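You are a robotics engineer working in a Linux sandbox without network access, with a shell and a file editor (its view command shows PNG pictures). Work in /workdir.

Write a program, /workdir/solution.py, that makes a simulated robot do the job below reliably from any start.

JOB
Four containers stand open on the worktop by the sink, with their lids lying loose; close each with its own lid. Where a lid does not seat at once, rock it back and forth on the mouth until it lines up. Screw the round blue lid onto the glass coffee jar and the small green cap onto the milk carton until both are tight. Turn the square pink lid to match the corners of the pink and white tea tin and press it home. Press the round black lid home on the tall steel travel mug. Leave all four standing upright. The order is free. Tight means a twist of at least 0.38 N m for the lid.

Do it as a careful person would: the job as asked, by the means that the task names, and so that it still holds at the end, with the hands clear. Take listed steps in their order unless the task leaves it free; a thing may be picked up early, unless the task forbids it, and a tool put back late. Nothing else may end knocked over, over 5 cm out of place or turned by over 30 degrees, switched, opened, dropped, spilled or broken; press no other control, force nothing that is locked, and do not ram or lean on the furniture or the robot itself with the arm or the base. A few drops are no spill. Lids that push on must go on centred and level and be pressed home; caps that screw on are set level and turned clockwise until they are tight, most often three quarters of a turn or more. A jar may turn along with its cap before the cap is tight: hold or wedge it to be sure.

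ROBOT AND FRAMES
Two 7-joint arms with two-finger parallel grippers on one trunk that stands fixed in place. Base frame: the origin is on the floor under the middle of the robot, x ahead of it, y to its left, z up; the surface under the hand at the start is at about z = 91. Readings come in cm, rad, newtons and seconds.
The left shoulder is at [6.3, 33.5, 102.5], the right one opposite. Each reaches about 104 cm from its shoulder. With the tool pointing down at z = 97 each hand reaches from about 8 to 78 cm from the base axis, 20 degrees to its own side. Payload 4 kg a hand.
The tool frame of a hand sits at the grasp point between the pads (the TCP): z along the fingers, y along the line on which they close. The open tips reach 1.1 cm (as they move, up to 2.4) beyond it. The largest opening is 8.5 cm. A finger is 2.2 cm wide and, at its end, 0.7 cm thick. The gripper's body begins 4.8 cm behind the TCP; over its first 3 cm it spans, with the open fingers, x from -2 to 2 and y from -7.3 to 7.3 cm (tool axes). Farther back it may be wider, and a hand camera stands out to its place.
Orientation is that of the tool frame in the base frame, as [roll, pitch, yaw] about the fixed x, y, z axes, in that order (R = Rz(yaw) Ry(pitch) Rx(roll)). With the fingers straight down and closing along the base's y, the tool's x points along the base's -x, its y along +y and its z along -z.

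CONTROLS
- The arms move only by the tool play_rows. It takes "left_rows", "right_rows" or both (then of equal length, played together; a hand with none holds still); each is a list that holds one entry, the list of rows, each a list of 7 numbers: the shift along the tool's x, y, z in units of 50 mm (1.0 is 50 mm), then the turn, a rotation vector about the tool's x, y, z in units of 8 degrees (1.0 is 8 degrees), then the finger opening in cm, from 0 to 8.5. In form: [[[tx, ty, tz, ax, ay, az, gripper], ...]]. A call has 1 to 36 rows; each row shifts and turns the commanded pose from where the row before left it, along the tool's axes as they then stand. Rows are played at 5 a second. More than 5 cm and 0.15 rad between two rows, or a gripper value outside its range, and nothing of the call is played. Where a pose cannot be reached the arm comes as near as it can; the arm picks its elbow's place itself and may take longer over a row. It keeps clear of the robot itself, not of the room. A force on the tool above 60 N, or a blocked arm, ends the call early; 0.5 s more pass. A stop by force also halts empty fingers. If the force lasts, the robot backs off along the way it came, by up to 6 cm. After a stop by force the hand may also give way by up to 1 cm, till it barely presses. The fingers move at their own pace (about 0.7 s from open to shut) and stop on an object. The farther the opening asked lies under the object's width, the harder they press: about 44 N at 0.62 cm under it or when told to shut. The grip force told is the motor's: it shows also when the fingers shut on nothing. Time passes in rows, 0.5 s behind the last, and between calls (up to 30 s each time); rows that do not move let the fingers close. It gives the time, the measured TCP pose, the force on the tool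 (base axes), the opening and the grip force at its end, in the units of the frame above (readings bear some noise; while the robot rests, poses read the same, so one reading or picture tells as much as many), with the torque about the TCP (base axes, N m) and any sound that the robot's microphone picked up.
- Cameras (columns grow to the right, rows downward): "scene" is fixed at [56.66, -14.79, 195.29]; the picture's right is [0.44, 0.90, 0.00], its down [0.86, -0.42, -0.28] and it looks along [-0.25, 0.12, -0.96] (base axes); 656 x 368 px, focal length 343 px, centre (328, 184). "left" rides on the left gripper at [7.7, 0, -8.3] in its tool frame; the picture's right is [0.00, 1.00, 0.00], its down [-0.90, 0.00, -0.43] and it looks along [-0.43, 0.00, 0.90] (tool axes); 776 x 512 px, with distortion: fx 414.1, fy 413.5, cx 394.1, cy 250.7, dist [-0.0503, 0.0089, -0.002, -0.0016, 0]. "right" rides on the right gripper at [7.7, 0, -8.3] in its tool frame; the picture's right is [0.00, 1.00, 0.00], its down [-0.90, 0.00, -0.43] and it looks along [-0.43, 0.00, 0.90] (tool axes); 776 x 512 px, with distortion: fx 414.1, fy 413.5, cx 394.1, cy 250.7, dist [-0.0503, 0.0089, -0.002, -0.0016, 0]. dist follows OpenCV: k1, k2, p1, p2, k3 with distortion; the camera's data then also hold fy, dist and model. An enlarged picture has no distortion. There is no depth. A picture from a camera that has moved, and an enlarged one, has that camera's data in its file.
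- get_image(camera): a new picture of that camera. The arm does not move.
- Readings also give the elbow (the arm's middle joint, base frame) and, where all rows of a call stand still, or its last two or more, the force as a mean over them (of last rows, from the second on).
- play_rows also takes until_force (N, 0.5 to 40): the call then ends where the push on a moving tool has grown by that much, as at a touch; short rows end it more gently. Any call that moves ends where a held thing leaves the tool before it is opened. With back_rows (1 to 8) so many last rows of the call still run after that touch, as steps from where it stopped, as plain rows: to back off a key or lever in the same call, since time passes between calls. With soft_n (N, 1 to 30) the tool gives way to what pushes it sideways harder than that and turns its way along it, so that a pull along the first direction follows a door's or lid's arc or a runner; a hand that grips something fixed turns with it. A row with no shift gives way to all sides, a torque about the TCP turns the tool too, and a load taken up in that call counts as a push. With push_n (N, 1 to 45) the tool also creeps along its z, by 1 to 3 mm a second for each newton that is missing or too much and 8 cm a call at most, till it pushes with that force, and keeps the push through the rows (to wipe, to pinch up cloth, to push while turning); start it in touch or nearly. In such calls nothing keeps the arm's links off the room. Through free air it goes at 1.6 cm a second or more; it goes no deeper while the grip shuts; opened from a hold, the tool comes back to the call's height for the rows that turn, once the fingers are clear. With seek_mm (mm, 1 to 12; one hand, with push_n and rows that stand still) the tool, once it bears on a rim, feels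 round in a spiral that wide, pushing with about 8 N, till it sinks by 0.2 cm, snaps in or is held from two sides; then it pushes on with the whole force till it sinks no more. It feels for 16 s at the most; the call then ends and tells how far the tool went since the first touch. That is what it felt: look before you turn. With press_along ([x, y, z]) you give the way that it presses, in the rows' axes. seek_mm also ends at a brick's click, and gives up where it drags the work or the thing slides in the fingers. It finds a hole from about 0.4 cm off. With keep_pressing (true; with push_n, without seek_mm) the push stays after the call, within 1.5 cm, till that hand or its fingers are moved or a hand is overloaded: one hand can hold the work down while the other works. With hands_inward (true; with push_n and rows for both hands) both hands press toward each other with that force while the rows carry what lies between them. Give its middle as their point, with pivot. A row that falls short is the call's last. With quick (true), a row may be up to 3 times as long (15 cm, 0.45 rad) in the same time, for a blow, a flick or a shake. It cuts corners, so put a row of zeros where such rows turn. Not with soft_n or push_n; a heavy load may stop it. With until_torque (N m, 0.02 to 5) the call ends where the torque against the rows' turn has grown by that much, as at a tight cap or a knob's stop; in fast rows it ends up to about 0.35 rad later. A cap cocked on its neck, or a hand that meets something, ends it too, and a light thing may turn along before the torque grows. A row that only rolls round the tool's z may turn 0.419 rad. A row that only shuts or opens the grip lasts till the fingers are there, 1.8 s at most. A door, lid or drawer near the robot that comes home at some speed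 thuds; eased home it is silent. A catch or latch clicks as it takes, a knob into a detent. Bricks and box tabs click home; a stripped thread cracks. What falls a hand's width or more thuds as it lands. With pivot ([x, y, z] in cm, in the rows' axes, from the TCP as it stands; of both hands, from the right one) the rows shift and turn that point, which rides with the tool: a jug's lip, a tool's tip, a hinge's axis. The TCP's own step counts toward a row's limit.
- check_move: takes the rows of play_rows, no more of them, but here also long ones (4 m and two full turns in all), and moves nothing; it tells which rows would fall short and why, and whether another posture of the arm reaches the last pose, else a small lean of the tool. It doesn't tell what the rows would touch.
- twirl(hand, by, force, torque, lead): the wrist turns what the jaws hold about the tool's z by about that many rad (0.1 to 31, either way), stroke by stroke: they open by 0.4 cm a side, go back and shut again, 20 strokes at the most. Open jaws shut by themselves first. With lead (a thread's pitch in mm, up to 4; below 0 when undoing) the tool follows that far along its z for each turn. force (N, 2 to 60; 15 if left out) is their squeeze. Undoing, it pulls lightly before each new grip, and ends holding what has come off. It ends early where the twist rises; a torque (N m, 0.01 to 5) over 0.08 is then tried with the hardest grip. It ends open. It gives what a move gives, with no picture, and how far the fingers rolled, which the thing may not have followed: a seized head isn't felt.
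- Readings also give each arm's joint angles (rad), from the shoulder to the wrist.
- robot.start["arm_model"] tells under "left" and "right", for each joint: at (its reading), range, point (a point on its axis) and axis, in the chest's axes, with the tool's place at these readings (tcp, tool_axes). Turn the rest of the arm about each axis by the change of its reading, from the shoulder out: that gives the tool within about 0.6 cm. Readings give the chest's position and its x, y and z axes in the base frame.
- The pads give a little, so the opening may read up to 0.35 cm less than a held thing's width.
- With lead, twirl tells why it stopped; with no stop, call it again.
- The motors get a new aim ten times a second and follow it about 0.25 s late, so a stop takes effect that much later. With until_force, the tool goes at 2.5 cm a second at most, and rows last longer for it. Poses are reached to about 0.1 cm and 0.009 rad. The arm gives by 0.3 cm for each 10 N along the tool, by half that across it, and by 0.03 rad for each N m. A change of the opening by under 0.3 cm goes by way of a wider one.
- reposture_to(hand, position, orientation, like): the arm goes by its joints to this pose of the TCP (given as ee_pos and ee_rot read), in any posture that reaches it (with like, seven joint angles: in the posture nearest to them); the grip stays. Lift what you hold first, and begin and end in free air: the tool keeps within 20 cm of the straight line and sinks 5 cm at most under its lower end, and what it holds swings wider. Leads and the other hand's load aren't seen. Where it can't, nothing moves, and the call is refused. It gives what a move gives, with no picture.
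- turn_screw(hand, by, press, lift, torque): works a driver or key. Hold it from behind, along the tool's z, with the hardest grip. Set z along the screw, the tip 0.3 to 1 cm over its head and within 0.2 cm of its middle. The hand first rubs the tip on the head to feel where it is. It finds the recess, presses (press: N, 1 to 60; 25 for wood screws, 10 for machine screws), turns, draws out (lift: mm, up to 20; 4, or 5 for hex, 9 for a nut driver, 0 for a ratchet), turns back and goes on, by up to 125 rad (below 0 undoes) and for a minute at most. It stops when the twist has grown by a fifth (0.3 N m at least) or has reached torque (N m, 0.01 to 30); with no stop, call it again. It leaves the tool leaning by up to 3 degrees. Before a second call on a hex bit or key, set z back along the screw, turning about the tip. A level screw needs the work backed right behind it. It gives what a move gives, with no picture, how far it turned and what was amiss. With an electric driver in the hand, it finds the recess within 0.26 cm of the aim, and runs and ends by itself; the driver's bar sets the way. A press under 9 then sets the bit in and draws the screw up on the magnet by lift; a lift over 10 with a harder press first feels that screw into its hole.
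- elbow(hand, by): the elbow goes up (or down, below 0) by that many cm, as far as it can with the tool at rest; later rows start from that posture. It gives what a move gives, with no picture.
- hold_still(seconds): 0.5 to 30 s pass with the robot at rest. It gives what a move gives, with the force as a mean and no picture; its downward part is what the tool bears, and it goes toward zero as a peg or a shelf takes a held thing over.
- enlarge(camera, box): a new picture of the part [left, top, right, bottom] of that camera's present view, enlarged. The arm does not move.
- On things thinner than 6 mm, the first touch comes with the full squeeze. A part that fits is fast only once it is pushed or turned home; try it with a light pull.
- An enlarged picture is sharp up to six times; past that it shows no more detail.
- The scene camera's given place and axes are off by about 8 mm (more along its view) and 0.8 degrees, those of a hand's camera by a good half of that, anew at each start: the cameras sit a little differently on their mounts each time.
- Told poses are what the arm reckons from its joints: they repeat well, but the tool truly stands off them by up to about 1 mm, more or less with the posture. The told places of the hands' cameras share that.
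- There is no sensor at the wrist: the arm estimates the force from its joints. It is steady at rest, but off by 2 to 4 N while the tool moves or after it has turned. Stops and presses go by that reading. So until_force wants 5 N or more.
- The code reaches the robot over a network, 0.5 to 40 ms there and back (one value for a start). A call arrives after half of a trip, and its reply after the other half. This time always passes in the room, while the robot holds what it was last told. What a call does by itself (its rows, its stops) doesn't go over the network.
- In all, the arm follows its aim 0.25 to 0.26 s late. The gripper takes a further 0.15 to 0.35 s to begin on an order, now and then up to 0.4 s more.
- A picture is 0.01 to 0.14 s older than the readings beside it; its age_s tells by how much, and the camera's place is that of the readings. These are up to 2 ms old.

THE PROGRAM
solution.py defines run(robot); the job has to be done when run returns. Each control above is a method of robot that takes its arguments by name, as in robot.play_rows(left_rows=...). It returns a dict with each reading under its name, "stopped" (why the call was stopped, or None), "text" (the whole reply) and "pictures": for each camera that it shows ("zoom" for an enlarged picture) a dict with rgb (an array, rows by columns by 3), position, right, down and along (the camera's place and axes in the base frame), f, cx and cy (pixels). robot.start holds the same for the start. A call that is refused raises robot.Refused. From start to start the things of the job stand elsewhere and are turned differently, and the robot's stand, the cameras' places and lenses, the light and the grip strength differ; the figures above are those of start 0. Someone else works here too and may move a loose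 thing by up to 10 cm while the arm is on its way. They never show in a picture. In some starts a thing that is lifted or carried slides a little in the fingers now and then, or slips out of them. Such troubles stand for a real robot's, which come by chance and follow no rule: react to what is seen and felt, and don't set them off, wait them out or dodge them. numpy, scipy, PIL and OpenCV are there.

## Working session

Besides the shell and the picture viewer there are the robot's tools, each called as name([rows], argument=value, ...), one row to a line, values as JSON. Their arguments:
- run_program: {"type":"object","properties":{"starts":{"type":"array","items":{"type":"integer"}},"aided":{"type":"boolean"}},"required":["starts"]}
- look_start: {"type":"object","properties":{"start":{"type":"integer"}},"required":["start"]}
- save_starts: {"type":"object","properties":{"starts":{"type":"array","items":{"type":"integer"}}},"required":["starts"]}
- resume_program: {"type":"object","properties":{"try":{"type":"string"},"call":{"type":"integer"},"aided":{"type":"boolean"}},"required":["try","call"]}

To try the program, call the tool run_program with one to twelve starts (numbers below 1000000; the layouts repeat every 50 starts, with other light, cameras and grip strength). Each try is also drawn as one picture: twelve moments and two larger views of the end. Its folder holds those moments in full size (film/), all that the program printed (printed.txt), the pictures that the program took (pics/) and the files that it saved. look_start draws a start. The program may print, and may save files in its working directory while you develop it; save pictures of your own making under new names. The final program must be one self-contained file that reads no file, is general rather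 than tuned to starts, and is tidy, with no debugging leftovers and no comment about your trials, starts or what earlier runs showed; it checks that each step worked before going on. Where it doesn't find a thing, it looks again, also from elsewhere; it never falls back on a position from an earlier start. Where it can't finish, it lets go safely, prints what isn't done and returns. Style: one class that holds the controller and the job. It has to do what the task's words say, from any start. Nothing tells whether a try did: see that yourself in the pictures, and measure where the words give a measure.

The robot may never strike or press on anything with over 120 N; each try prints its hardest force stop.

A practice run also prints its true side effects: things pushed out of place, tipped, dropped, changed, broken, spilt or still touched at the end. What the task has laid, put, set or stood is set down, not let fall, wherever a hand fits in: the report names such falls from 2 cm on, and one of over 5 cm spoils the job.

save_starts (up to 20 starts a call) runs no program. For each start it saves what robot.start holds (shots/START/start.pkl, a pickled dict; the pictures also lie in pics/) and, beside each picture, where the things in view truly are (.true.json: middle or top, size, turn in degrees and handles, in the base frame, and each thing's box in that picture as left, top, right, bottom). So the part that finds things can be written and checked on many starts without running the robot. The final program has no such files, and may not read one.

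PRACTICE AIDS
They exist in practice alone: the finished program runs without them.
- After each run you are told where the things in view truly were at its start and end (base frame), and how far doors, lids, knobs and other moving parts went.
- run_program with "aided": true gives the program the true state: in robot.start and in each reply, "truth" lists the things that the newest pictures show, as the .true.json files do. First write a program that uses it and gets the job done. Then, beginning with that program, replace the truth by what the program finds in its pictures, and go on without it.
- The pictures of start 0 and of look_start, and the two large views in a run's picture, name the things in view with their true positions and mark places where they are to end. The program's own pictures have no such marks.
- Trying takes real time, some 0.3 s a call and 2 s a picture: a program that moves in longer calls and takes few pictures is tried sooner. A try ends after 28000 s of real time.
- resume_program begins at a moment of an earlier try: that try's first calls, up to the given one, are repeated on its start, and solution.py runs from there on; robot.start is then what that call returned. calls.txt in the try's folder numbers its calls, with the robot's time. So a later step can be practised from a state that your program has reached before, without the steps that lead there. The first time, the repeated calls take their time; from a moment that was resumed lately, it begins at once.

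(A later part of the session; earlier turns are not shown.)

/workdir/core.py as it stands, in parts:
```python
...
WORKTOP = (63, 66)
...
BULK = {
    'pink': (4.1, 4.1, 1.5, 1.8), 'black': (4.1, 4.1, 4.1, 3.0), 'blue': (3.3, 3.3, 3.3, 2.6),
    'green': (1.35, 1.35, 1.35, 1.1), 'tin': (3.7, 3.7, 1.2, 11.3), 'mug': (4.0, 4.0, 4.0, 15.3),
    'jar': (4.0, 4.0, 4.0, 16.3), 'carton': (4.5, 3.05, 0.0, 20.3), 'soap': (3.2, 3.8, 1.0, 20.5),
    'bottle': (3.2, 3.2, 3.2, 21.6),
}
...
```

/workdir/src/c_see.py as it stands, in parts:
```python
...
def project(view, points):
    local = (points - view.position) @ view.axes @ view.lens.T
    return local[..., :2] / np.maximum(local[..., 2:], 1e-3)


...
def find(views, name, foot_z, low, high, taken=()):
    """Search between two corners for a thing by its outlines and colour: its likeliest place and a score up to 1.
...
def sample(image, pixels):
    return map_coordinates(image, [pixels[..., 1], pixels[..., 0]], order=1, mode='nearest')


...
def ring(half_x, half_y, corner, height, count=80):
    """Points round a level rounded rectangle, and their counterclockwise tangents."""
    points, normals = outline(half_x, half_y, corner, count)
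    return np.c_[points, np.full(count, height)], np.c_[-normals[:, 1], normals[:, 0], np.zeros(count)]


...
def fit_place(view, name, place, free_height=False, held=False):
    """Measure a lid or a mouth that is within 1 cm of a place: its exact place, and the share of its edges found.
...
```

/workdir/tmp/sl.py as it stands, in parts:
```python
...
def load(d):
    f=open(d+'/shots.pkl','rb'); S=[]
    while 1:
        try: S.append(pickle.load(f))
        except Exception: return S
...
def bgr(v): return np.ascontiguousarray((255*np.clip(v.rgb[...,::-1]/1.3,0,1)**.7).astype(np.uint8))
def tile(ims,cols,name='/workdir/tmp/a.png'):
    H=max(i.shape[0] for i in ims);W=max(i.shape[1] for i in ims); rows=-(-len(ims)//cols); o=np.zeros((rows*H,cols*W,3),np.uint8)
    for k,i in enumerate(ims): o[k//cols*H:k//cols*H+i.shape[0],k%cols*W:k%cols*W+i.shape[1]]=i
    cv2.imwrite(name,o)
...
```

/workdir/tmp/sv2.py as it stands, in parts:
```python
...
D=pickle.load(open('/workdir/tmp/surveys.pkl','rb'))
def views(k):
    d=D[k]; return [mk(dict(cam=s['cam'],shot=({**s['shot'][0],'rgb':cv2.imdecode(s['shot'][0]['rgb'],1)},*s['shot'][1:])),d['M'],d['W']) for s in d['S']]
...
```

```bash
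cd /workdir && cat tmp/sv.py; echo ------; cat tmp/sv2.py; echo ------; cat tmp/synth.py; echo ------; cat tmp/plantest.py; echo -----; cat tmp/sl.py; ls runs | tail -20
```

```text
# collects first surveys of all runs -> surveys.pkl
from sl import *
import json,re
TOLD=np.array([[0, -0.9028, -0.43], [1, 0, 0], [0, -0.43, 0.9028]])
def shot(f):
    j=json.load(open(f[:-3]+'json')); A=np.array([j['right'],j['down'],j['along']]).T@TOLD.T; A=Rotation.from_matrix(A).as_matrix()
    j['rgb']=cv2.imread(f)[...,::-1].copy(); return dict(cam=f.split('_')[-1][:-4],shot=(j,pose_of(np.array(j['position'])-A@[7.7,0,-8.3],A,0),8.5),n=int(os.path.basename(f).split('_')[0]))
def files(d): return sorted((f for f in glob.glob(d+'/pics/*.png') if '000_' not in f or '1000_' in f),key=lambda f:int(os.path.basename(f).split('_')[0]))
U={20:[69.4,-1.5,52.7,-25.9,12,73,12.1,-172,54.1,4.8,38,-9],21:[45.1,10.2,55.6,-21.8,2,57.4,-7.7,117,64.2,16,33,-4],22:[50.5,-2.4,50.7,-26.6,-68,43.3,25.7,-62,62.9,18.3,28,-9],23:[50.7,11.4,53,-17.2,172,62.9,16.9,-140,43.6,24.3,33,-9],24:[66,5.7,53.9,-22.2,-87,49,-8.4,-20,78.5,17.6,38,-9],25:[57.2,-17,59.4,-1.7,-43,34.8,11.7,-169,67.4,16.1,38,-9],26:[56.1,-6.7,50.8,-18.7,-91,44.3,7.4,-163,59.2,18,33,-4],27:[43.4,-17.6,60.3,-19.8,-56,42,-4.9,-175,37.5,15.1,28,-14],28:[61.4,-15.5,49.7,-21.3,-39,41,1.7,86,58.2,22.5,33,-9],29:[60.1,6.2,50.5,-14.2,149,48.1,9.1,0,58.4,19.6,33,-4],30:[53.1,17.7,40.7,-18.4,-138,35.1,11.7,74,44.3,29.9,28,-4],31:[43.4,1.2,49.1,-33.1,-125,62.9,-11,-46,63.7,7,33,-14],32:[53.4,-28.6,64.3,-9.4,52,58.7,8.2,-140,72.8,11.4,38,-14],33:[46.6,-11.4,61.4,-10.9,99,61.4,13.8,164,46.1,23.5,33,-9],34:[63.5,3.9,53.5,-25.8,-14,39.5,-2,-83,58.5,21.8,33,-14],35:[54.5,-14,41.5,-29.1,23,61.2,4.4,-133,59.3,18.1,28,-9]}
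def truth(k):
    u=U[k]; P=dict(jar=[*u[:2],91,0],tin=[*u[2:4],91,u[4]],carton=[*u[5:7],91,u[7]],mug=[*u[8:10],91,0],blue=[*u[10:],91,0],pink=[u[10]+2,u[11]-14,91,0],green=[u[10],u[11]+14,91,0],black=[u[10],u[11]+30,91,0])
    return {n:np.array(p,float) for n,p in P.items()}
if __name__=='__main__':
    out=pickle.load(open('surveys.pkl','rb')) if os.path.exists('surveys.pkl') else {}
    for d in sorted(glob.glob('/workdir/runs/0*'),reverse=True):
        r,k=map(int,re.findall(r'(\d+)_start(\d+)',d)[0])
        if r<16 or k in out or r in(33,34): continue
        if os.path.exists(d+'/shots.pkl'):
            S=load(d)[:6]
            if len(S)<6 or any('survey' not in s['tag'] for s in S): continue
            P={n:place_of(n,t) for n,t in S[-1]['T'].items() if n in BULK}
        elif k in U: S=[shot(f) for f in files(d)[:6]]; P=truth(k)
        else: continue
        if abs(S[0]['shot'][1]-LOOKOUTS['left'][0]).max()>2 or abs(S[2]['shot'][1]-LOOKOUTS['left'][2]).max()>2: continue
        M,W=calib(S); out[k]=dict(S=[dict(cam=s['cam'],shot=({a:b for a,b in s['shot'][0].items() if a in('rgb','f','fy','cx','cy','dist')},*s['shot'][1:])) for s in S],M=M,W=W,P=P)
        out[k]['corner']=find_corner([mk(s,M,W) for s in S])
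        for s in out[k]['S']: s['shot'][0]['rgb']=cv2.imencode('.png',np.asarray(s['shot'][0]['rgb'],np.uint8))[1]
    pickle.dump(out,open('surveys.pkl','wb')); print(sorted(out))
------
import os; os.environ['OMP_NUM_THREADS']=os.environ['OPENBLAS_NUM_THREADS']='1'
from sl import *
cv2.setNumThreads(1)
D=pickle.load(open('/workdir/tmp/surveys.pkl','rb'))
def views(k):
    d=D[k]; return [mk(dict(cam=s['cam'],shot=({**s['shot'][0],'rgb':cv2.imdecode(s['shot'][0]['rgb'],1)},*s['shot'][1:])),d['M'],d['W']) for s in d['S']]
def job(k):
    V=views(k); P=D[k]['P']; c=D[k]['corner']; o={}
    for n in ('tin','mug','jar','carton'):
        t=find(V,n,91,P[n][:2]-.8,P[n][:2]+.8)[1]; p,s=find(V,n,91,c-WORKTOP,c-1,[(P[n],3)])
        who=min(P,key=lambda m:np.linalg.norm((P[m]-p)[:2])); s2=find(V,n,91,c-WORKTOP,c-1,[(P[m],6) for m in('tin','mug','jar','carton')])[1]
        o[n]=(t,s,who,s2)
    return k,o
if __name__=='__main__':
    import multiprocessing as mp
    for k,o in mp.Pool(2).imap(job,sorted(D)): print(k,' | '.join(f'{n} {t:.2f} {s:.2f}{w[:3]} {s2:.2f}' for n,(t,s,w,s2) in o.items()),flush=True)
------
import os; os.environ['OMP_NUM_THREADS']=os.environ['OPENBLAS_NUM_THREADS']='1'
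import sys; sys.path.insert(0,'/workdir/tmp')
from plantest import *
R={'tin':(-41,-19,-62,-45),'jar':(-45,-17,-50,-22),'carton':(-42,-12,-44,-6),'mug':(-40,-14,-33,-5)}
def synth(k):
    g=np.random.default_rng(k); c=np.array([g.choice([80,85,90.]),g.choice([27,32,32,37.])])
    while 1:
        P={n:np.r_[c+[g.uniform(*r[:2]),g.uniform(*r[2:])],91,g.uniform(0,180)] for n,r in R.items()}
        so=c+([-12.2,g.uniform(-61.5,-55)] if g.random()<.75 else [g.uniform(-17.5,-8),-52])
        P['soap']=np.r_[so,91,0]; P['bottle']=P['soap']+[4.2,20,0,0]
        d=lambda a,b:np.linalg.norm((P[a]-P[b])[:2])
        if all(d(a,b)>12 for a in R for b in R if a<b) and all(d(a,b)>10 for a in R for b in('soap','bottle')): break
    x,y=c-[50,55]; P['pink']=np.array([x,y,91,0])
    for n,e in(('blue',14),('green',28),('black',44)): P[n]=np.array([x-2,y+e,91,0])
    return P,c
def test(t,tag):
    o=[]; t0=time.time()
    for lid,c in CONTAINER_OF.items():
        w=t.plan_set(lid); w=w and cheapest(w,'')
        o.append(f"{lid[:3]} {w.hand[0]} {f(w,'lean','heading')} c{w.cost:.1f}"+' NONE'*(not w.direct) if w else lid+' NONE')
        t.places[lid]=t.mouth(c)-[0,0,HOME[lid],0]
        if lid in('blue','green'):
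            w=t.plan_tighten(lid)
            if not w:
                r=t.plan_room(lid)
                if r:
                    r=cheapest(r,''); o.append(f'ROOM {r.goal[:2]-t.places[c][:2]} {r.hand} {r.lean}'); k=copy.deepcopy(t.places); t.places[c][:2]=t.places[lid][:2]=r.goal[:2]; w=t.plan_tighten(lid); t.places=k
            o.append(f"HOLD {w[0].hand[0]} {w[0].hold.astype(int).tolist()} T {f(w[0].turn,'lean','heading','swing')} s{w[0].spin} c{w[0].cost:.1f}" if w else 'HOLD NONE')
    print(tag,' | '.join(o),f'{time.time()-t0:.0f}s',flush=True)
if __name__=='__main__':
    t=T()
    for k in eval(sys.argv[1]):
        t.places,t.corner=synth(k); test(t,k)
------
import sys,pickle,time,glob
sys.path.insert(0,'/workdir')
from core import *
np.set_printoptions(precision=1,suppress=True,linewidth=200)
st=pickle.load(open('/workdir/shots/0/start.pkl','rb'))
L=pickle.load(open('/workdir/tmp/layouts.pkl','rb'))
SO={0:(67.8,-29.2),1:(77.8,-24.9),2:(81.5,-25),3:(77.8,-25.8),6:(72.8,-32.5),8:(77.8,-33.3),10:(80.2,-25),19:(81.8,-20),4:(72.8,-25),13:(77.8,-28)}
class T(LidCloser):
    def __init__(s): super().__init__(SimpleNamespace(start=st))
    def pose(s,h): return PARKED[h]
    def joints(s,h): return np.array(PARKED_JOINTS)
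def layout(i):
    P={k:np.array([*L[i][k]['centre'][:2],91,L[i][k].get('yaw',0)]) for k in BULK if k in L[i]}
    x,y=P['pink'][:2]
    for k,d in(('blue',14),('green',28),('black',44)): P[k]=np.array([x-2,y+d,91,0])
    so=SO.get(i) or np.add(L[i]['washing-up liquid pump']['centre'][:2],(1.1,0))
    P['soap']=np.array([*so,91,0.]); P['bottle']=P['soap']+[4.2,20,0,0]
    return P,np.array((x+50,y+55))
def f(w,*ks): return ' '.join(f'{getattr(w,k):.0f}' for k in ks)
def test(t,tag):
    o=[]; t0=time.time()
    for lid,c in CONTAINER_OF.items():
        w=t.plan_set(lid) if 'set' in sys.argv else 0
        if w!=0: o.append(f"{lid[:3]} {w[0].hand[0]} {f(w[0],'lean','heading')}>{f(w[0].put,'heading','distance')} c{w[0].cost:.1f}" if w else lid+' NONE')
        t.places[lid]=t.mouth(c)-[0,0,HOME[lid],0]
        if lid in('blue','green'):
            w=t.plan_tighten(lid)
            o.append(f"HOLD {w[0].hand[0]} {w[0].hold.astype(int).tolist()} T {f(w[0].turn,'lean','heading','swing')} s{w[0].spin} c{w[0].cost:.1f}" if w else 'HOLD NONE')
    print(tag,' | '.join(o),f'{time.time()-t0:.0f}s',flush=True)
if __name__=='__main__':
    t=T()
    t.places,t.corner=layout(0)
    for h in SIDES:
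        for lean in(0,22,42):
            p=np.array([0,0,0,0,lean,0.]); t.load=SimpleNamespace(hand=h,lid='black',foot=grip_point('black',lean),axes=tool_axes(p).T)
            t0=time.time(); w=t.plan_handover(); print(h,lean,len(w),w and (w[0].give,w[0].take,w[0].cost),time.time()-t0)
            w=t.plan_down(); print('  down',len(w),w[0].place,w[0].cost)
    t.load=None
    for i in range(20):
        t.places,t.corner=layout(i); test(t,i)
-----
import sys,pickle,time,glob,os
sys.path.insert(0,'/workdir')
from core import *
from dev import place_of
np.set_printoptions(precision=2,suppress=True,linewidth=200)
def load(d):
    f=open(d+'/shots.pkl','rb'); S=[]
    while 1:
        try: S.append(pickle.load(f))
        except Exception: return S
def calib(S):
    M={};W={}
    for h in SIDES:
        P=[s['shot'] for s in S if s['cam']==h][:3]
        M[h]=fit_mount([p[0] for p in P],np.mean([p[2] for p in P])); W[h]=worktop_colour([p[0] for p in P])
    return M,W
def mk(s,M,W):
    pic,p,w=s['shot']; R=tool_axes(p); m=M[s['cam']]; v=view_of(pic,p[:3]+R@m[0],R@m[1],W[s['cam']]); v.pose=p
    for b in finger_blocks(w): cover(v,p[:3]+b@R.T)
    return v
def plane(v,o,eu,ev,ur,vr,s=20,grid=1,gam=.6):
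    u=np.arange(ur[0],ur[1],1/s); w=np.arange(vr[1],vr[0],-1/s)
    m=project(v,np.array(o)+u[None,:,None]*np.array(eu)+w[:,None,None]*np.array(ev)).astype(np.float32)
    im=cv2.remap(v.rgb[...,::-1].copy(),m[...,0],m[...,1],cv2.INTER_CUBIC); return (255*np.clip(im/1.3,0,1)**gam).astype(np.uint8)
def bgr(v): return np.ascontiguousarray((255*np.clip(v.rgb[...,::-1]/1.3,0,1)**.7).astype(np.uint8))
def tile(ims,cols,name='/workdir/tmp/a.png'):
    H=max(i.shape[0] for i in ims);W=max(i.shape[1] for i in ims); rows=-(-len(ims)//cols); o=np.zeros((rows*H,cols*W,3),np.uint8)
    for k,i in enumerate(ims): o[k//cols*H:k//cols*H+i.shape[0],k%cols*W:k%cols*W+i.shape[1]]=i
    cv2.imwrite(name,o)
def small(im,f=.5): return cv2.resize(im,None,fx=f,fy=f,interpolation=cv2.INTER_AREA)
031_start24
031_start6
032_start1
032_start10
032_start11
032_start16
032_start18
032_start19
032_start24
032_start6
033_start27
034_start27
035_start28
035_start29
035_start30
035_start31
035_start32
035_start33
035_start34
035_start35
```

```bash
cd /workdir && cat dev.py | head -150; cat use.sh sm.sh cl.sh ed.py
```

```text
"""Development wrapper: logs every call, keeps pictures with the truth."""
import sys,pickle,time,traceback,inspect
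from core import *
from lib import things as _things
np.set_printoptions(precision=2,suppress=True,linewidth=200)
def things(truth):
    T=_things(truth)
    for t in truth:
        if t['name']=='washing-up liquid': T['soap']=t
        if t['name']=='water bottle': T['bottle']=t
    return T
def where(): return '/'.join(f.function for f in inspect.stack(0)[::-1] if f.filename.endswith('core.py') and f.function not in('run','play','stay'))
class Spy:
    def __init__(s,r):
        s.r=r; s.start=r.start; s.T=things(r.start.get('truth',[])); s.n=0; s.fresh=set(s.T); s.hand='left'
    def __getattr__(s,name):
        f=getattr(s.r,name)
        if name=='Refused': return f
        def g(**k):
            L=f(**k); s.n+=1
            T=things(L.get('truth') or []); ch=''
            for n,t in T.items():
                o=s.T.get(n)
                if not o or np.abs(np.subtract(o['centre'],t['centre'])).max()>.05 or abs(o['yaw']-t['yaw'])>0.5 or o['tilt']!=t['tilt']: ch+=f" {n}{t['centre']}y{t['yaw']:.0f}t{t['tilt']}z{t['foot_top_z'][0]}"
            s.T.update(T); s.fresh=set(T)
            if name=='play_rows': s.hand='left' if 'left_rows' in k else 'right'
            s.hand=h=k.get('hand',s.hand)
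            if name=='reposture_to': print('JOINTS',L[h+'_joint angles'])
            if h+'_ee_pos' in L:
                ex=[l[:170].replace('the commanded pose is now the measured one','') for l in L['text'].split('\n') if not l.startswith(('left_','right_','chest','time','truth','left joints','right joints','head pan'))]
                p=pose_of(L[h+'_ee_pos'],Rotation.from_euler('xyz',L[h+'_ee_rot']).as_matrix(),0)
                print(s.n,L['time'],where(),h[0],p,'F',L[h+'_force'],'T',L[h+'_wrist_torque'],'w',L[h+'_gripper_width'],ch,ex or '')
            else: print(s.n,name,where(),ch)
            return L
        return g
def place_of(n,t): return np.array([*t['centre'][:2],91. if t['foot_top_z'][0]<91.06 else (sum(t['foot_top_z'])+t['centre'][2])/3-BULK[n][3]/2,t['yaw']])
class Logged(LidCloser):
    def __init__(s,robot):
        verbose(); sys.stdout=open('log.txt','w',buffering=1); s.file=open('shots.pkl','wb'); super().__init__(Spy(robot))
    def shoot(s,hand):
        shot=super().shoot(hand)
        pickle.dump(dict(n=s.robot.n,cam=hand,tag=where(),shot=shot,T=dict(s.robot.T),fresh=s.robot.fresh,load=s.load and dict(vars(s.load)),places={k:v.copy() for k,v in s.places.items()},now={k:v for k,v in s.now.items() if k.startswith(('left','right'))}),s.file); s.file.flush()
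        return shot
    def plan_tighten(s,lid):
        w=super().plan_tighten(lid)
        if w: print('PLAN',w[0].hand,w[0].hold,w[0].turn.heading,w[0].turn.lean,w[0].turn.swing,'spin',w[0].spin,round(w[0].cost,1))
        return w
    def note(s,n,place):
        super().note(n,place)
        if n in s.robot.T:
            e=place-place_of(n,s.robot.T[n]); e[3]=wrapped(e[3],PERIOD.get(n,1e-6)); w=where().split('/')[-1]
            if w!='search' or abs(e[:3]).max()>0.7: print('NOTE',w,n,place,'err',e)
    def measure_load(s,view):
        super().measure_load(view)
        p=s.pose(s.load.hand); f=(place_of(s.load.lid,s.robot.T[s.load.lid])[:3]-p[:3])@tool_axes(p)
        if 'survey' not in where(): print('LOAD',s.load.lid,s.load.foot,'err',s.load.foot-f)
    def depth(s):
        d=super().depth(); print('DEPTH',s.load.lid,round(d,2)); return d
    def twist(s,h,c):
        t=super().twist(h,c); print('TWIST',round(t,2),{k:round(v) for k,v in s.turned.items()}); return t
    def go(s):
        t=time.time()
        try: s.run()
        except Exception: traceback.print_exc(file=sys.stdout); print('EXC',sys.exc_info()[1],file=sys.__stdout__)
        T=s.robot.T
        print('END closed',s.closed,'real',round(time.time()-t),'robot',s.now['time'],{n:T[n]['foot_top_z'][0] for n in CONTAINER_OF if n in T})
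import core
_fp=core.fit_place
def fp(v,n,p,*a,**k):
    r=_fp(v,n,p,*a,**k); print('HELD' if k else 'FIT',n,round(r[1],2),r[0]); return r
def verbose(): core.fit_place=fp
class Flip(Logged):
    def run(s):
        for hand, side in SIDES.items():
            s.move(hand, np.array([32, 36 * side, 122, 0.55 * s.heading[hand], 0, 0])); s.withdraw(hand)
        s.regroup()
        for lid in ('blue','green','black','pink'):
            try:
                s.pick(lid); s.turn_over()
                for k in range(2):
                    s.variety=3*k; w=s.plan_set(lid)[0]; s.variety=0
                    s.locate(s.reach_for(w.hand,lid,w.heading,w.lean),lid); s.withdraw(w.hand)
            except RuntimeError as e: print('Trouble',lid,e); s.regroup()
        s.regroup()
class Rock(Logged):
    def run(s):
        for hand, side in SIDES.items():
            s.move(hand, np.array([32, 36 * side, 122, 0.55 * s.heading[hand], 0, 0])); s.withdraw(hand)
        s.regroup()
        for lid in CONTAINER_OF:
            try:
                s.pick(lid); hand=s.load.hand; s.put(); s.withdraw(hand); s.snapped=False
            except RuntimeError as e: print('Trouble',lid,e); s.regroup()
    def seat(s,mouth,side):
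        hand,lid=s.load.hand,s.load.lid; c=CONTAINER_OF[lid]; T=s.robot.T
        for k,(d,a) in enumerate(((.25,0),(.25,180),(.25,90),(.25,270),(.25,45),(.12,0),(.12,180))):
            m=mouth.copy(); m[:2]=np.add(T[c]['centre'][:2],level_axes(m[3]+a)[:2,0]*d)
            if lid=='pink': m[3]+=wrapped(T[c]['yaw']-m[3],90)
            level=s.holding_at(m); c0=np.array(T[c]['centre'][:2])
            s.move(hand,raised(level,1.5),pace=.3); s.settle(hand,raised(level,.4)); e=np.subtract(T[lid]['centre'][:2],c0); o=''
            s.move(hand,raised(level,-.35),pace=.05)
            st=lambda:f" | F{s.now[hand+'_force'][2]} d{LidCloser.depth(s):.2f} t{T[lid]['tilt']}"
            o+=st()
            if s.caught(): s.rock(level,45); o+=' ROCK'+st()
            if not s.caught() and SEATED[lid]>1: s.move(hand,raised(level,-SEATED[lid]+.05),pace=.04,until_force=8); o+=st()
            print('RES',lid,a,'off',e@level_axes(m[3])[:2,:2],o,'moved',T[c]['centre'][:2]-c0,T[c]['tilt'])
            if s.snapped: s.snapped=False; return True
            s.move(hand,raised(s.pose(hand),2.5),pace=.1)
        mouth[:2]=T[c]['centre'][:2]+level_axes(mouth[3])[:2,0]*.25
        if lid=='pink': mouth[3]+=wrapped(T[c]['yaw']-mouth[3],90)
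        print('RES final',super().seat(mouth,side),T[lid]['tilt'],T[lid]['foot_top_z'][0]); s.snapped=False; return True
class Stand(Logged):
    def stand(s,lid,turn):
        w=[w for w in sorted(s.plan_set(lid),key=lambda w:w.cost) if w.lean==52 and w.hand==('left' if lid=='black' else 'right')][0]; h=w.hand; p=s.places[lid].copy(); s.pick(lid,w)
        mid=s.load.foot+s.load.axes[:,2]*BULK[lid][3]/2
        hd=np.arange(-180,181,15.); g=posed(p+[0,0,BULK[lid][0],0],hd,-38,mid)
        c,_=s.rehearse(h,[stage(aloft(g),WIDE),stage(raised(g,1),WIDE)]); g=g[np.argmin(c+abs(wrapped(hd-turn,180))/20)]; print('STAND',lid,g,c.min()); assert c.min()<99
        s.move(h,aloft(g)); s.move(h,raised(g,1),pace=.5); s.move(h,raised(g,-.4),pace=.04,until_force=5); s.load=None; s.places[lid]=p+[0,0,5,0]; s.fingers(h,loose(lid)); s.move(h,shifted(s.pose(h),[0,0,-8]),pace=.3); s.withdraw(h)
    def run(s):
        for hand, side in SIDES.items():
            s.move(hand, np.array([32, 36 * side, 122, 0.55 * s.heading[hand], 0, 0])); s.withdraw(hand)
        s.regroup(); rng=np.random.default_rng(int(abs(s.places['jar'][0])*10))
        for lid in CONTAINER_OF:
            try: s.stand(lid,rng.uniform(0,180))
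            except (RuntimeError,IndexError,AssertionError) as e: print('Trouble',lid,e); s.regroup()
        s.regroup(); s.after()
    def after(s):
        for lid in CONTAINER_OF:
            if lid in s.standing:
                try: print('TIP',lid,s.places[lid]); s.tip_over(lid); s.clear()
                except RuntimeError as e: print('Trouble',lid,e); s.clear()
        s.regroup(); print('TIP end',s.standing)
        s.job()
    def locate(s,v,n):
        super().locate(v,n)
        if s.load: s.places[n][:2]+=level_axes(s.pose(s.load.hand)[3]+{'pink':0,'black':100,'blue':180,'green':250}[s.load.lid])[:2,0]*.27

class Moved(Logged):
    """Pretends that things were elsewhere at the last survey."""
    def shift(s,names):
        for _ in range(200):
            d=s.rng.uniform(2,10)*level_axes(s.rng.uniform(0,360))[:2,0]; p=s.places[names[0]][:2]+d
            if min(np.linalg.norm(q[:2]-p) for n,q in s.places.items() if n not in names)>9.5 and (p<s.corner-6).all() and (p>s.corner-WORKTOP+8).all():
                for n in names: s.places[n][:2]=p
                print('SHIFT',names,d); return
    def close(s,lid):
        if not hasattr(s,'did'): s.did=[]; s.rng=np.random.default_rng(int(abs(s.places['jar'][0])*10))
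        s.did.append(lid)
        if s.did.count(lid)==1: s.shift([lid] if s.rng.random()<.5 else [CONTAINER_OF[lid]])
        super().close(lid)
#!/bin/bash
cd /workdir; printf "import sys\nsys.path.insert(0,'/workdir')\nimport dev\ndef run(robot): dev.$1(robot).go()\n" > solution.py
#!/bin/bash
# summary of runs
for d in /workdir/runs/$1*; do echo "== $(basename $d)"; grep -h "^Trouble\|^While\|^Not done\|^END\|Error" $d/log.txt | cut -c1-230 | uniq -c;  grep -h "heard\|leant\|out of reach" $d/log.txt | grep -v "heard: snap'" | sed 's/ [lr] \[.* w [0-9.]*//' | cut -c1-260 | head -${2:-6}; done
#!/bin/bash
# cl.sh run from to [exclude]: log between call numbers
f=$(ls -d /workdir/runs/*$1 | tail -1)/log.txt
awk -v a=$2 -v b=$3 '$1+0>=a{f=1} $1+0>b{exit} f' $f | grep -v "shoot\|JOINTS\|twist [lr]${4:+\|$4}" | sed 's/close\///; s/tighten\///; s/feel_to\/move//; s/  */ /g; s/\[ /[/g; s/, /,/g; s/the torque grew by the amount asked/TORQUE/' | cut -c1-${W:-230}
def sub(p,*pairs):
    p='/workdir/'+p; s=open(p).read()
    for a,b in pairs:
        assert s.count(a)==1,(p,a,s.count(a)); s=s.replace(a,b)
    open(p,'w').write(s)
def between(p,a,b,new):
    p='/workdir/'+p; s=open(p).read(); i=s.index(a); j=s.index(b,i+1) if b else len(s); open(p,'w').write(s[:i]+new+s[j:])
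```

```bash
cd /workdir/tmp && cat > t1.py <<'E'
from sv2 import *
ks=eval(sys.argv[1]); ims=[]
for k in ks:
    V=views(k); P=D[k]['P']
    for n in ('tin',):
        for v in V[3:]+V[1:3]:
            c=project(v,(P[n][:3]+[0,0,7])[None])[0]
            im=bgr(v); im=cv2.copyMakeBorder(im,400,400,400,400,0); x,y=np.clip(c.astype(int),-300,800)+400
            ims.append(cv2.resize(im[y-60:y+60,x-60:x+60],None,fx=2,fy=2))
tile(ims,5)
E
python t1.py "[35,30,22,28]"; python -c "
import pickle;D=pickle.load(open('surveys.pkl','rb'));print(sorted(D))"
```

```text
[0, 1, 2, 6, 10, 11, 16, 18, 19, 20, 21, 22, 23, 24, 25, 26, 27, 28, 29, 30, 31, 32, 33, 34, 35, 50, 51, 52, 53, 54, 55, 56, 57, 58, 59, 60, 61, 62, 63, 64, 65, 66, 67, 68, 69, 101, 103, 104, 106, 110, 113, 115, 117, 119, 153]
```

View /workdir/tmp/a.png

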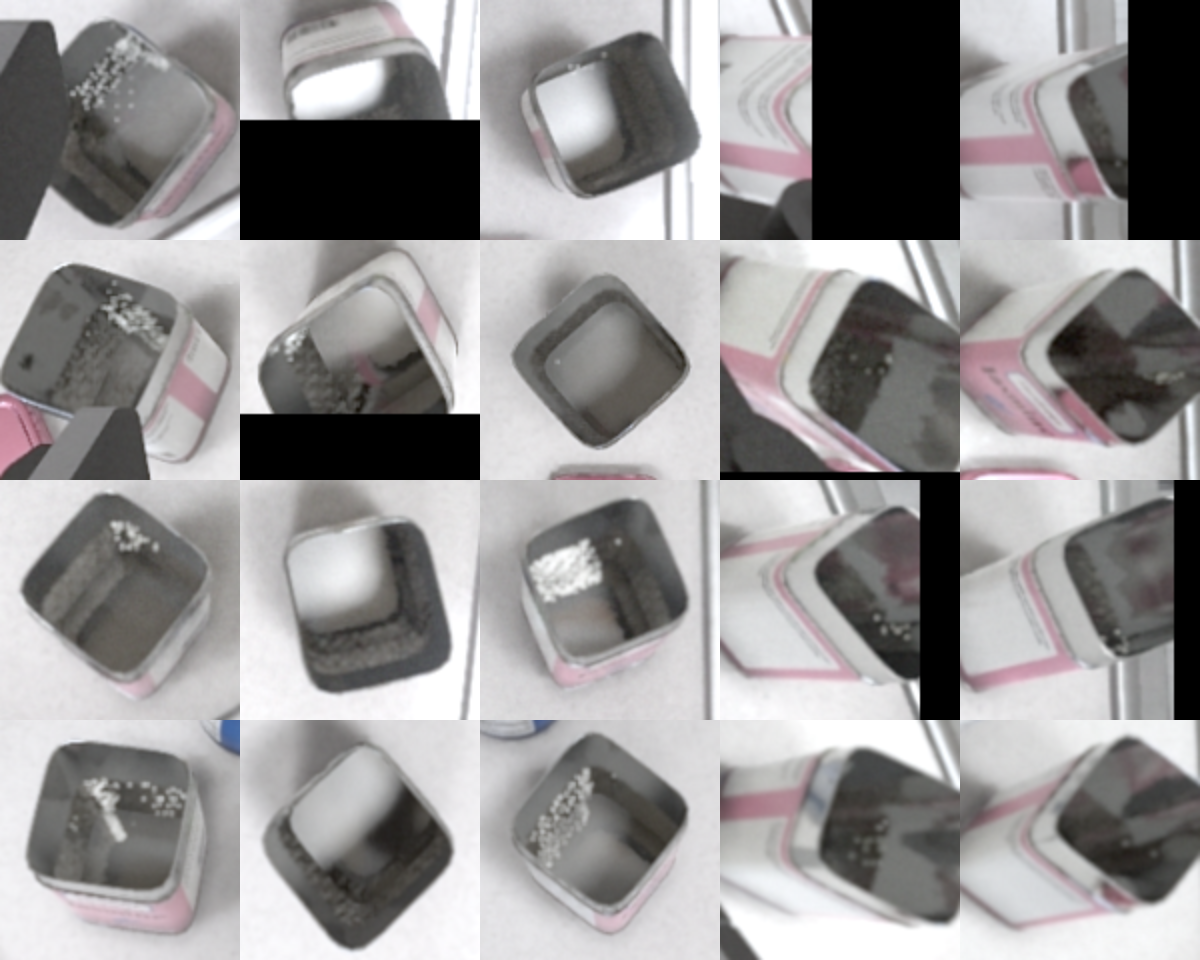

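```bash
cd /workdir/tmp && cat > sv3.py <<'E'
from sv2 import *
def share(V,n,p):
    o=[]
    for v in V:
        if sample(v.clear,project(v,p[:3]+ring(*BULK[n])[0])).mean()>.6:
            q,s=fit_place(v,n,p); o.append(s)
    return np.mean(o) if o else 0
def job(k):
    V=views(k); P=D[k]['P']; c=D[k]['corner']; o={}
    for n in ('tin','jar','black'):
        taken=[(P['mug'],BULK[n][1]+3),(P['carton'],BULK[n][1]+2)]; r=[]
        for i in range(3):
            p,s=find(V,n,91,c-WORKTOP,c-1,taken); taken.append((p,6))
            who=min(P,key=lambda m:np.linalg.norm((P[m]-p)[:2])); d=np.linalg.norm((P[who]-p)[:2])
            r.append((who[:3].upper() if who==n and d<1 else who[:3] if d<7 else '-',round(s,2),round(share(V,n,p),2) if s>.2 else 0))
        o[n]=r
    return k,o
if __name__=='__main__':
    import multiprocessing as mp
    for k,o in mp.Pool(2).imap(job,sorted(D)): print(k,' | '.join(n+' '+' '.join(f'{w}{a:.2f}/{b:.2f}' for w,a,b in r) for n,r in o.items()).replace('0.','.'),flush=True)
E
time python sv3.py
```

```text
0 tin TIN.73/.88 jar.54/.44 -.42/.31 | jar JAR.55/.62 bla.19/.00 soa.14/.00 | black BLA.83/.87 jar.45/.33 tin.42/.32
1 tin TIN.77/.86 jar.68/.45 -.47/.52 | jar JAR.60/.64 bla.27/.69 tin.13/.00 | black BLA1.00/.95 jar.38/.39 tin.32/.33
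2 tin TIN.86/.87 jar.59/.41 -.54/.37 | jar JAR.66/.68 bla.29/.29 bla.16/.00 | black BLA.99/.96 -.45/.33 jar.43/.30
6 tin TIN.77/.73 jar.59/.42 -.48/.39 | jar JAR.56/.63 bla.21/.19 -.11/.00 | black BLA1.00/.94 jar.54/.36 soa.36/.35
10 tin TIN.80/.71 jar.58/.46 -.45/.42 | jar JAR.37/.55 tin.30/.26 bla.29/.45 | black BLA.99/.94 -.45/.37 jar.37/.33
11 tin TIN.87/.93 jar.55/.46 bla.42/.28 | jar JAR.56/.63 bla.25/.36 soa.17/.00 | black BLA.87/.85 tin.46/.34 -.37/.33
16 tin TIN.87/.82 jar.66/.44 -.44/.42 | jar JAR.59/.54 bla.33/.29 tin.24/.26 | black BLA.98/.96 jar.44/.44 soa.33/.28
18 tin TIN.87/.88 jar.56/.46 -.47/.45 | jar JAR.54/.66 bla.36/.59 tin.22/.18 | black BLA.98/.95 jar.40/.43 tin.39/.34
19 tin TIN.94/.92 jar.67/.47 -.55/.45 | jar JAR.61/.59 bla.46/.68 tin.24/.24 | black BLA1.00/.96 jar.43/.41 tin.41/.29
20 tin TIN.85/.89 -.64/.44 jar.52/.42 | jar JAR.54/.58 bla.30/.68 tin.27/.17 | black BLA.99/.96 jar.42/.49 -.40/.33
21 tin TIN.92/.97 jar.62/.45 bla.55/.29 | jar JAR.61/.65 bla.32/.53 tin.22/.20 | black BLA.98/.96 jar.46/.44 tin.33/.38
22 tin TIN.84/.82 jar.74/.47 blu.49/.00 | jar JAR.71/.65 bla.25/.48 tin.21/.18 | black BLA.99/.90 jar.51/.35 tin.37/.30
23 tin TIN.94/.94 jar.58/.46 -.44/.40 | jar JAR.54/.67 bla.25/.58 tin.24/.22 | black BLA.87/.88 tin.40/.32 -.36/.32
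24 tin TIN.91/.92 -.58/.40 jar.52/.49 | jar JAR.60/.68 bla.34/.63 tin.21/.25 | black BLA1.01/.94 -.40/.34 jar.35/.43
25 tin TIN.88/.92 jar.63/.43 -.50/.46 | jar JAR.67/.65 tin.21/.16 bla.20/.61 | black BLA.67/.69 jar.41/.44 tin.39/.32
26 tin TIN.87/.85 jar.66/.45 bla.47/.33 | jar JAR.62/.50 -.13/.00 -.12/.00 | black BLA.80/.82 jar.48/.45 -.40/.29
27 tin TIN.81/.90 jar.57/.49 -.46/.45 | jar JAR.48/.63 bla.27/.58 tin.21/.20 | black BLA.91/.89 tin.45/.42 -.45/.42
28 tin TIN.85/.84 jar.67/.45 -.44/.40 | jar JAR.62/.62 bla.24/.57 -.19/.00 | black BLA.76/.75 jar.50/.35 tin.40/.32
29 tin TIN.94/.96 jar.53/.45 bla.49/.35 | jar JAR.54/.64 bla.46/.45 tin.24/.18 | black BLA.97/.91 tin.44/.36 jar.42/.47
30 tin TIN.85/.87 jar.62/.48 bla.57/.34 | jar JAR.55/.84 tin.25/.18 -.18/.00 | black BLA.54/.57 jar.40/.35 tin.36/.32
31 tin TIN.64/.83 jar.56/.41 -.50/.43 | jar JAR.60/.56 bla.27/.17 tin.18/.00 | black BLA.97/.95 jar.52/.37 tin.50/.29
32 tin TIN.91/.83 jar.54/.38 -.51/.40 | jar JAR.56/.73 bla.30/.33 -.11/.00 | black BLA.98/.90 jar.52/.44 -.37/.26
33 tin TIN.94/.94 jar.67/.41 bla.45/.33 | jar JAR.68/.61 bla.35/.67 -.12/.00 | black BLA.96/.97 jar.50/.39 tin.42/.37
34 tin TIN.86/.90 jar.55/.45 -.46/.43 | jar JAR.56/.64 bla.41/.17 tin.30/.21 | black BLA.65/.73 jar.41/.43 -.40/.34
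35 tin jar.62/.49 TIN.53/.70 bla.51/.33 | jar JAR.66/.66 bla.29/.55 tin.16/.00 | black BLA.91/.91 tin.47/.33 jar.44/.49
50 tin TIN.80/.82 jar.52/.44 soa.43/.26 | jar JAR.51/.58 bla.27/.35 soa.15/.00 | black BLA.86/.87 tin.41/.33 jar.40/.36
51 tin TIN.74/.86 jar.69/.44 -.47/.45 | jar JAR.55/.62 bla.22/.52 tin.12/.00 | black BLA1.00/.83 jar.39/.40 tin.36/.25
52 tin TIN.89/.95 jar.64/.40 -.54/.41 | jar JAR.68/.72 bla.32/.27 bla.13/.00 | black BLA.96/.97 jar.44/.37 -.39/.37
53 tin TIN.91/.89 jar.66/.43 -.42/.42 | jar JAR.64/.60 bla.27/.72 soa.15/.00 | black BLA.98/.83 jar.50/.44 jar.44/.43
54 tin TIN.97/.98 jar.65/.45 soa.47/.47 | jar JAR.58/.62 bla.25/.52 tin.24/.19 | black BLA.97/.93 jar.49/.36 tin.36/.30
55 tin TIN.82/.83 bla.61/.40 jar.57/.50 | jar JAR.55/.63 bla.31/.00 tin.24/.21 | black BLA.99/.97 jar.44/.40 tin.33/.41
56 tin TIN.78/.76 jar.56/.45 soa.49/.46 | jar JAR.53/.63 bla.18/.00 -.15/.00 | black BLA.98/.97 jar.49/.38 soa.36/.35
57 tin TIN.82/.86 jar.65/.45 bla.59/.46 | jar JAR.52/.65 bla.21/.00 tin.17/.00 | black BLA.92/.86 jar.39/.34 tin.37/.36
58 tin TIN.90/.98 jar.64/.45 -.54/.45 | jar JAR.62/.71 bla.29/.20 soa.19/.00 | black BLA.99/.98 jar.48/.41 -.48/.33
59 tin TIN.75/.80 jar.71/.50 -.43/.45 | jar JAR.66/.58 tin.34/.14 bla.33/.40 | black BLA.97/.92 jar.46/.43 tin.42/.42
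60 tin TIN.83/.79 jar.64/.46 soa.41/.47 | jar JAR.60/.64 bla.33/.42 tin.23/.22 | black BLA.98/.97 jar.45/.39 jar.41/.46
61 tin TIN.88/.96 jar.64/.46 bla.48/.41 | jar JAR.59/.70 bla.35/.67 soa.19/.00 | black BLA.85/.88 tin.45/.43 jar.38/.36
62 tin TIN.92/.90 jar.65/.42 bla.52/.37 | jar JAR.65/.55 bla.33/.45 tin.24/.21 | black BLA1.01/.87 jar.52/.48 tin.41/.33
63 tin TIN.88/.93 jar.54/.43 -.48/.49 | jar JAR.61/.60 bla.26/.68 tin.17/.00 | black BLA.93/.93 jar.45/.36 tin.40/.30
64 tin TIN.84/.92 jar.64/.48 bla.58/.46 | jar JAR.64/.67 bla.30/.57 tin.24/.18 | black BLA.97/.95 jar.47/.34 tin.38/.34
65 tin TIN.92/.91 jar.64/.47 -.43/.21 | jar JAR.65/.58 bla.23/.63 tin.20/.24 | black BLA.99/.95 tin.46/.33 jar.46/.38
66 tin TIN.86/.85 jar.67/.45 bla.44/.32 | jar JAR.58/.57 bla.49/.66 tin.25/.27 | black BLA.96/.97 jar.41/.42 soa.33/.27
67 tin TIN.88/.90 jar.63/.47 -.50/.50 | jar JAR.63/.60 bla.35/.53 soa.17/.00 | black BLA1.00/.94 -.47/.38 jar.46/.39
68 tin TIN.83/.88 jar.57/.46 -.44/.44 | jar JAR.55/.66 bla.40/.63 tin.25/.20 | black BLA.98/.93 tin.46/.36 jar.43/.42
69 tin TIN.95/.92 jar.67/.44 -.58/.47 | jar JAR.57/.59 bla.22/.55 tin.21/.22 | black BLA1.02/.92 -.43/.36 jar.40/.34
101 tin TIN.76/.81 jar.67/.44 -.47/.45 | jar JAR.55/.61 bla.31/.50 -.17/.00 | black BLA.95/.95 jar.40/.41 tin.36/.29
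103 tin TIN.94/.88 jar.66/.49 -.42/.48 | jar JAR.71/.60 bla.29/.67 soa.13/.00 | black BLA.99/.83 jar.49/.46 jar.44/.38
104 tin TIN.97/.97 jar.67/.43 soa.46/.45 | jar JAR.57/.61 bla.23/.50 soa.16/.00 | black BLA.98/.90 jar.45/.41 tin.35/.27
106 tin TIN.78/.72 jar.55/.42 -.50/.46 | jar JAR.50/.62 bla.19/.00 tin.14/.00 | black BLA.98/.94 jar.44/.33 -.43/.30
110 tin TIN.86/.79 jar.66/.45 -.40/.45 | jar JAR.64/.63 bla.41/.36 tin.28/.24 | black BLA.96/.97 jar.45/.43 jar.40/.39
113 tin TIN.88/.89 jar.58/.44 -.42/.47 | jar JAR.64/.56 bla.27/.59 tin.20/.24 | black BLA.94/.76 jar.47/.39 tin.42/.36
115 tin TIN.94/.97 jar.63/.47 bla.51/.36 | jar JAR.63/.59 bla.27/.69 tin.14/.00 | black BLA.98/.96 tin.43/.31 jar.42/.46
117 tin TIN.91/.88 jar.64/.45 -.50/.47 | jar JAR.62/.60 bla.17/.00 soa.12/.00 | black BLA.99/.94 jar.49/.33 -.38/.33
119 tin TIN.93/.90 jar.69/.47 -.53/.45 | jar JAR.64/.61 bla.32/.65 tin.24/.24 | black BLA.98/.97 jar.47/.39 tin.44/.24
153 tin TIN.91/.85 jar.63/.44 -.48/.44 | jar JAR.66/.59 bla.25/.26 soa.11/.00 | black BLA.99/.94 jar.47/.35 soa.32/.37
real	2m11.170s
user	4m15.275s
sys	0m3.428s
```

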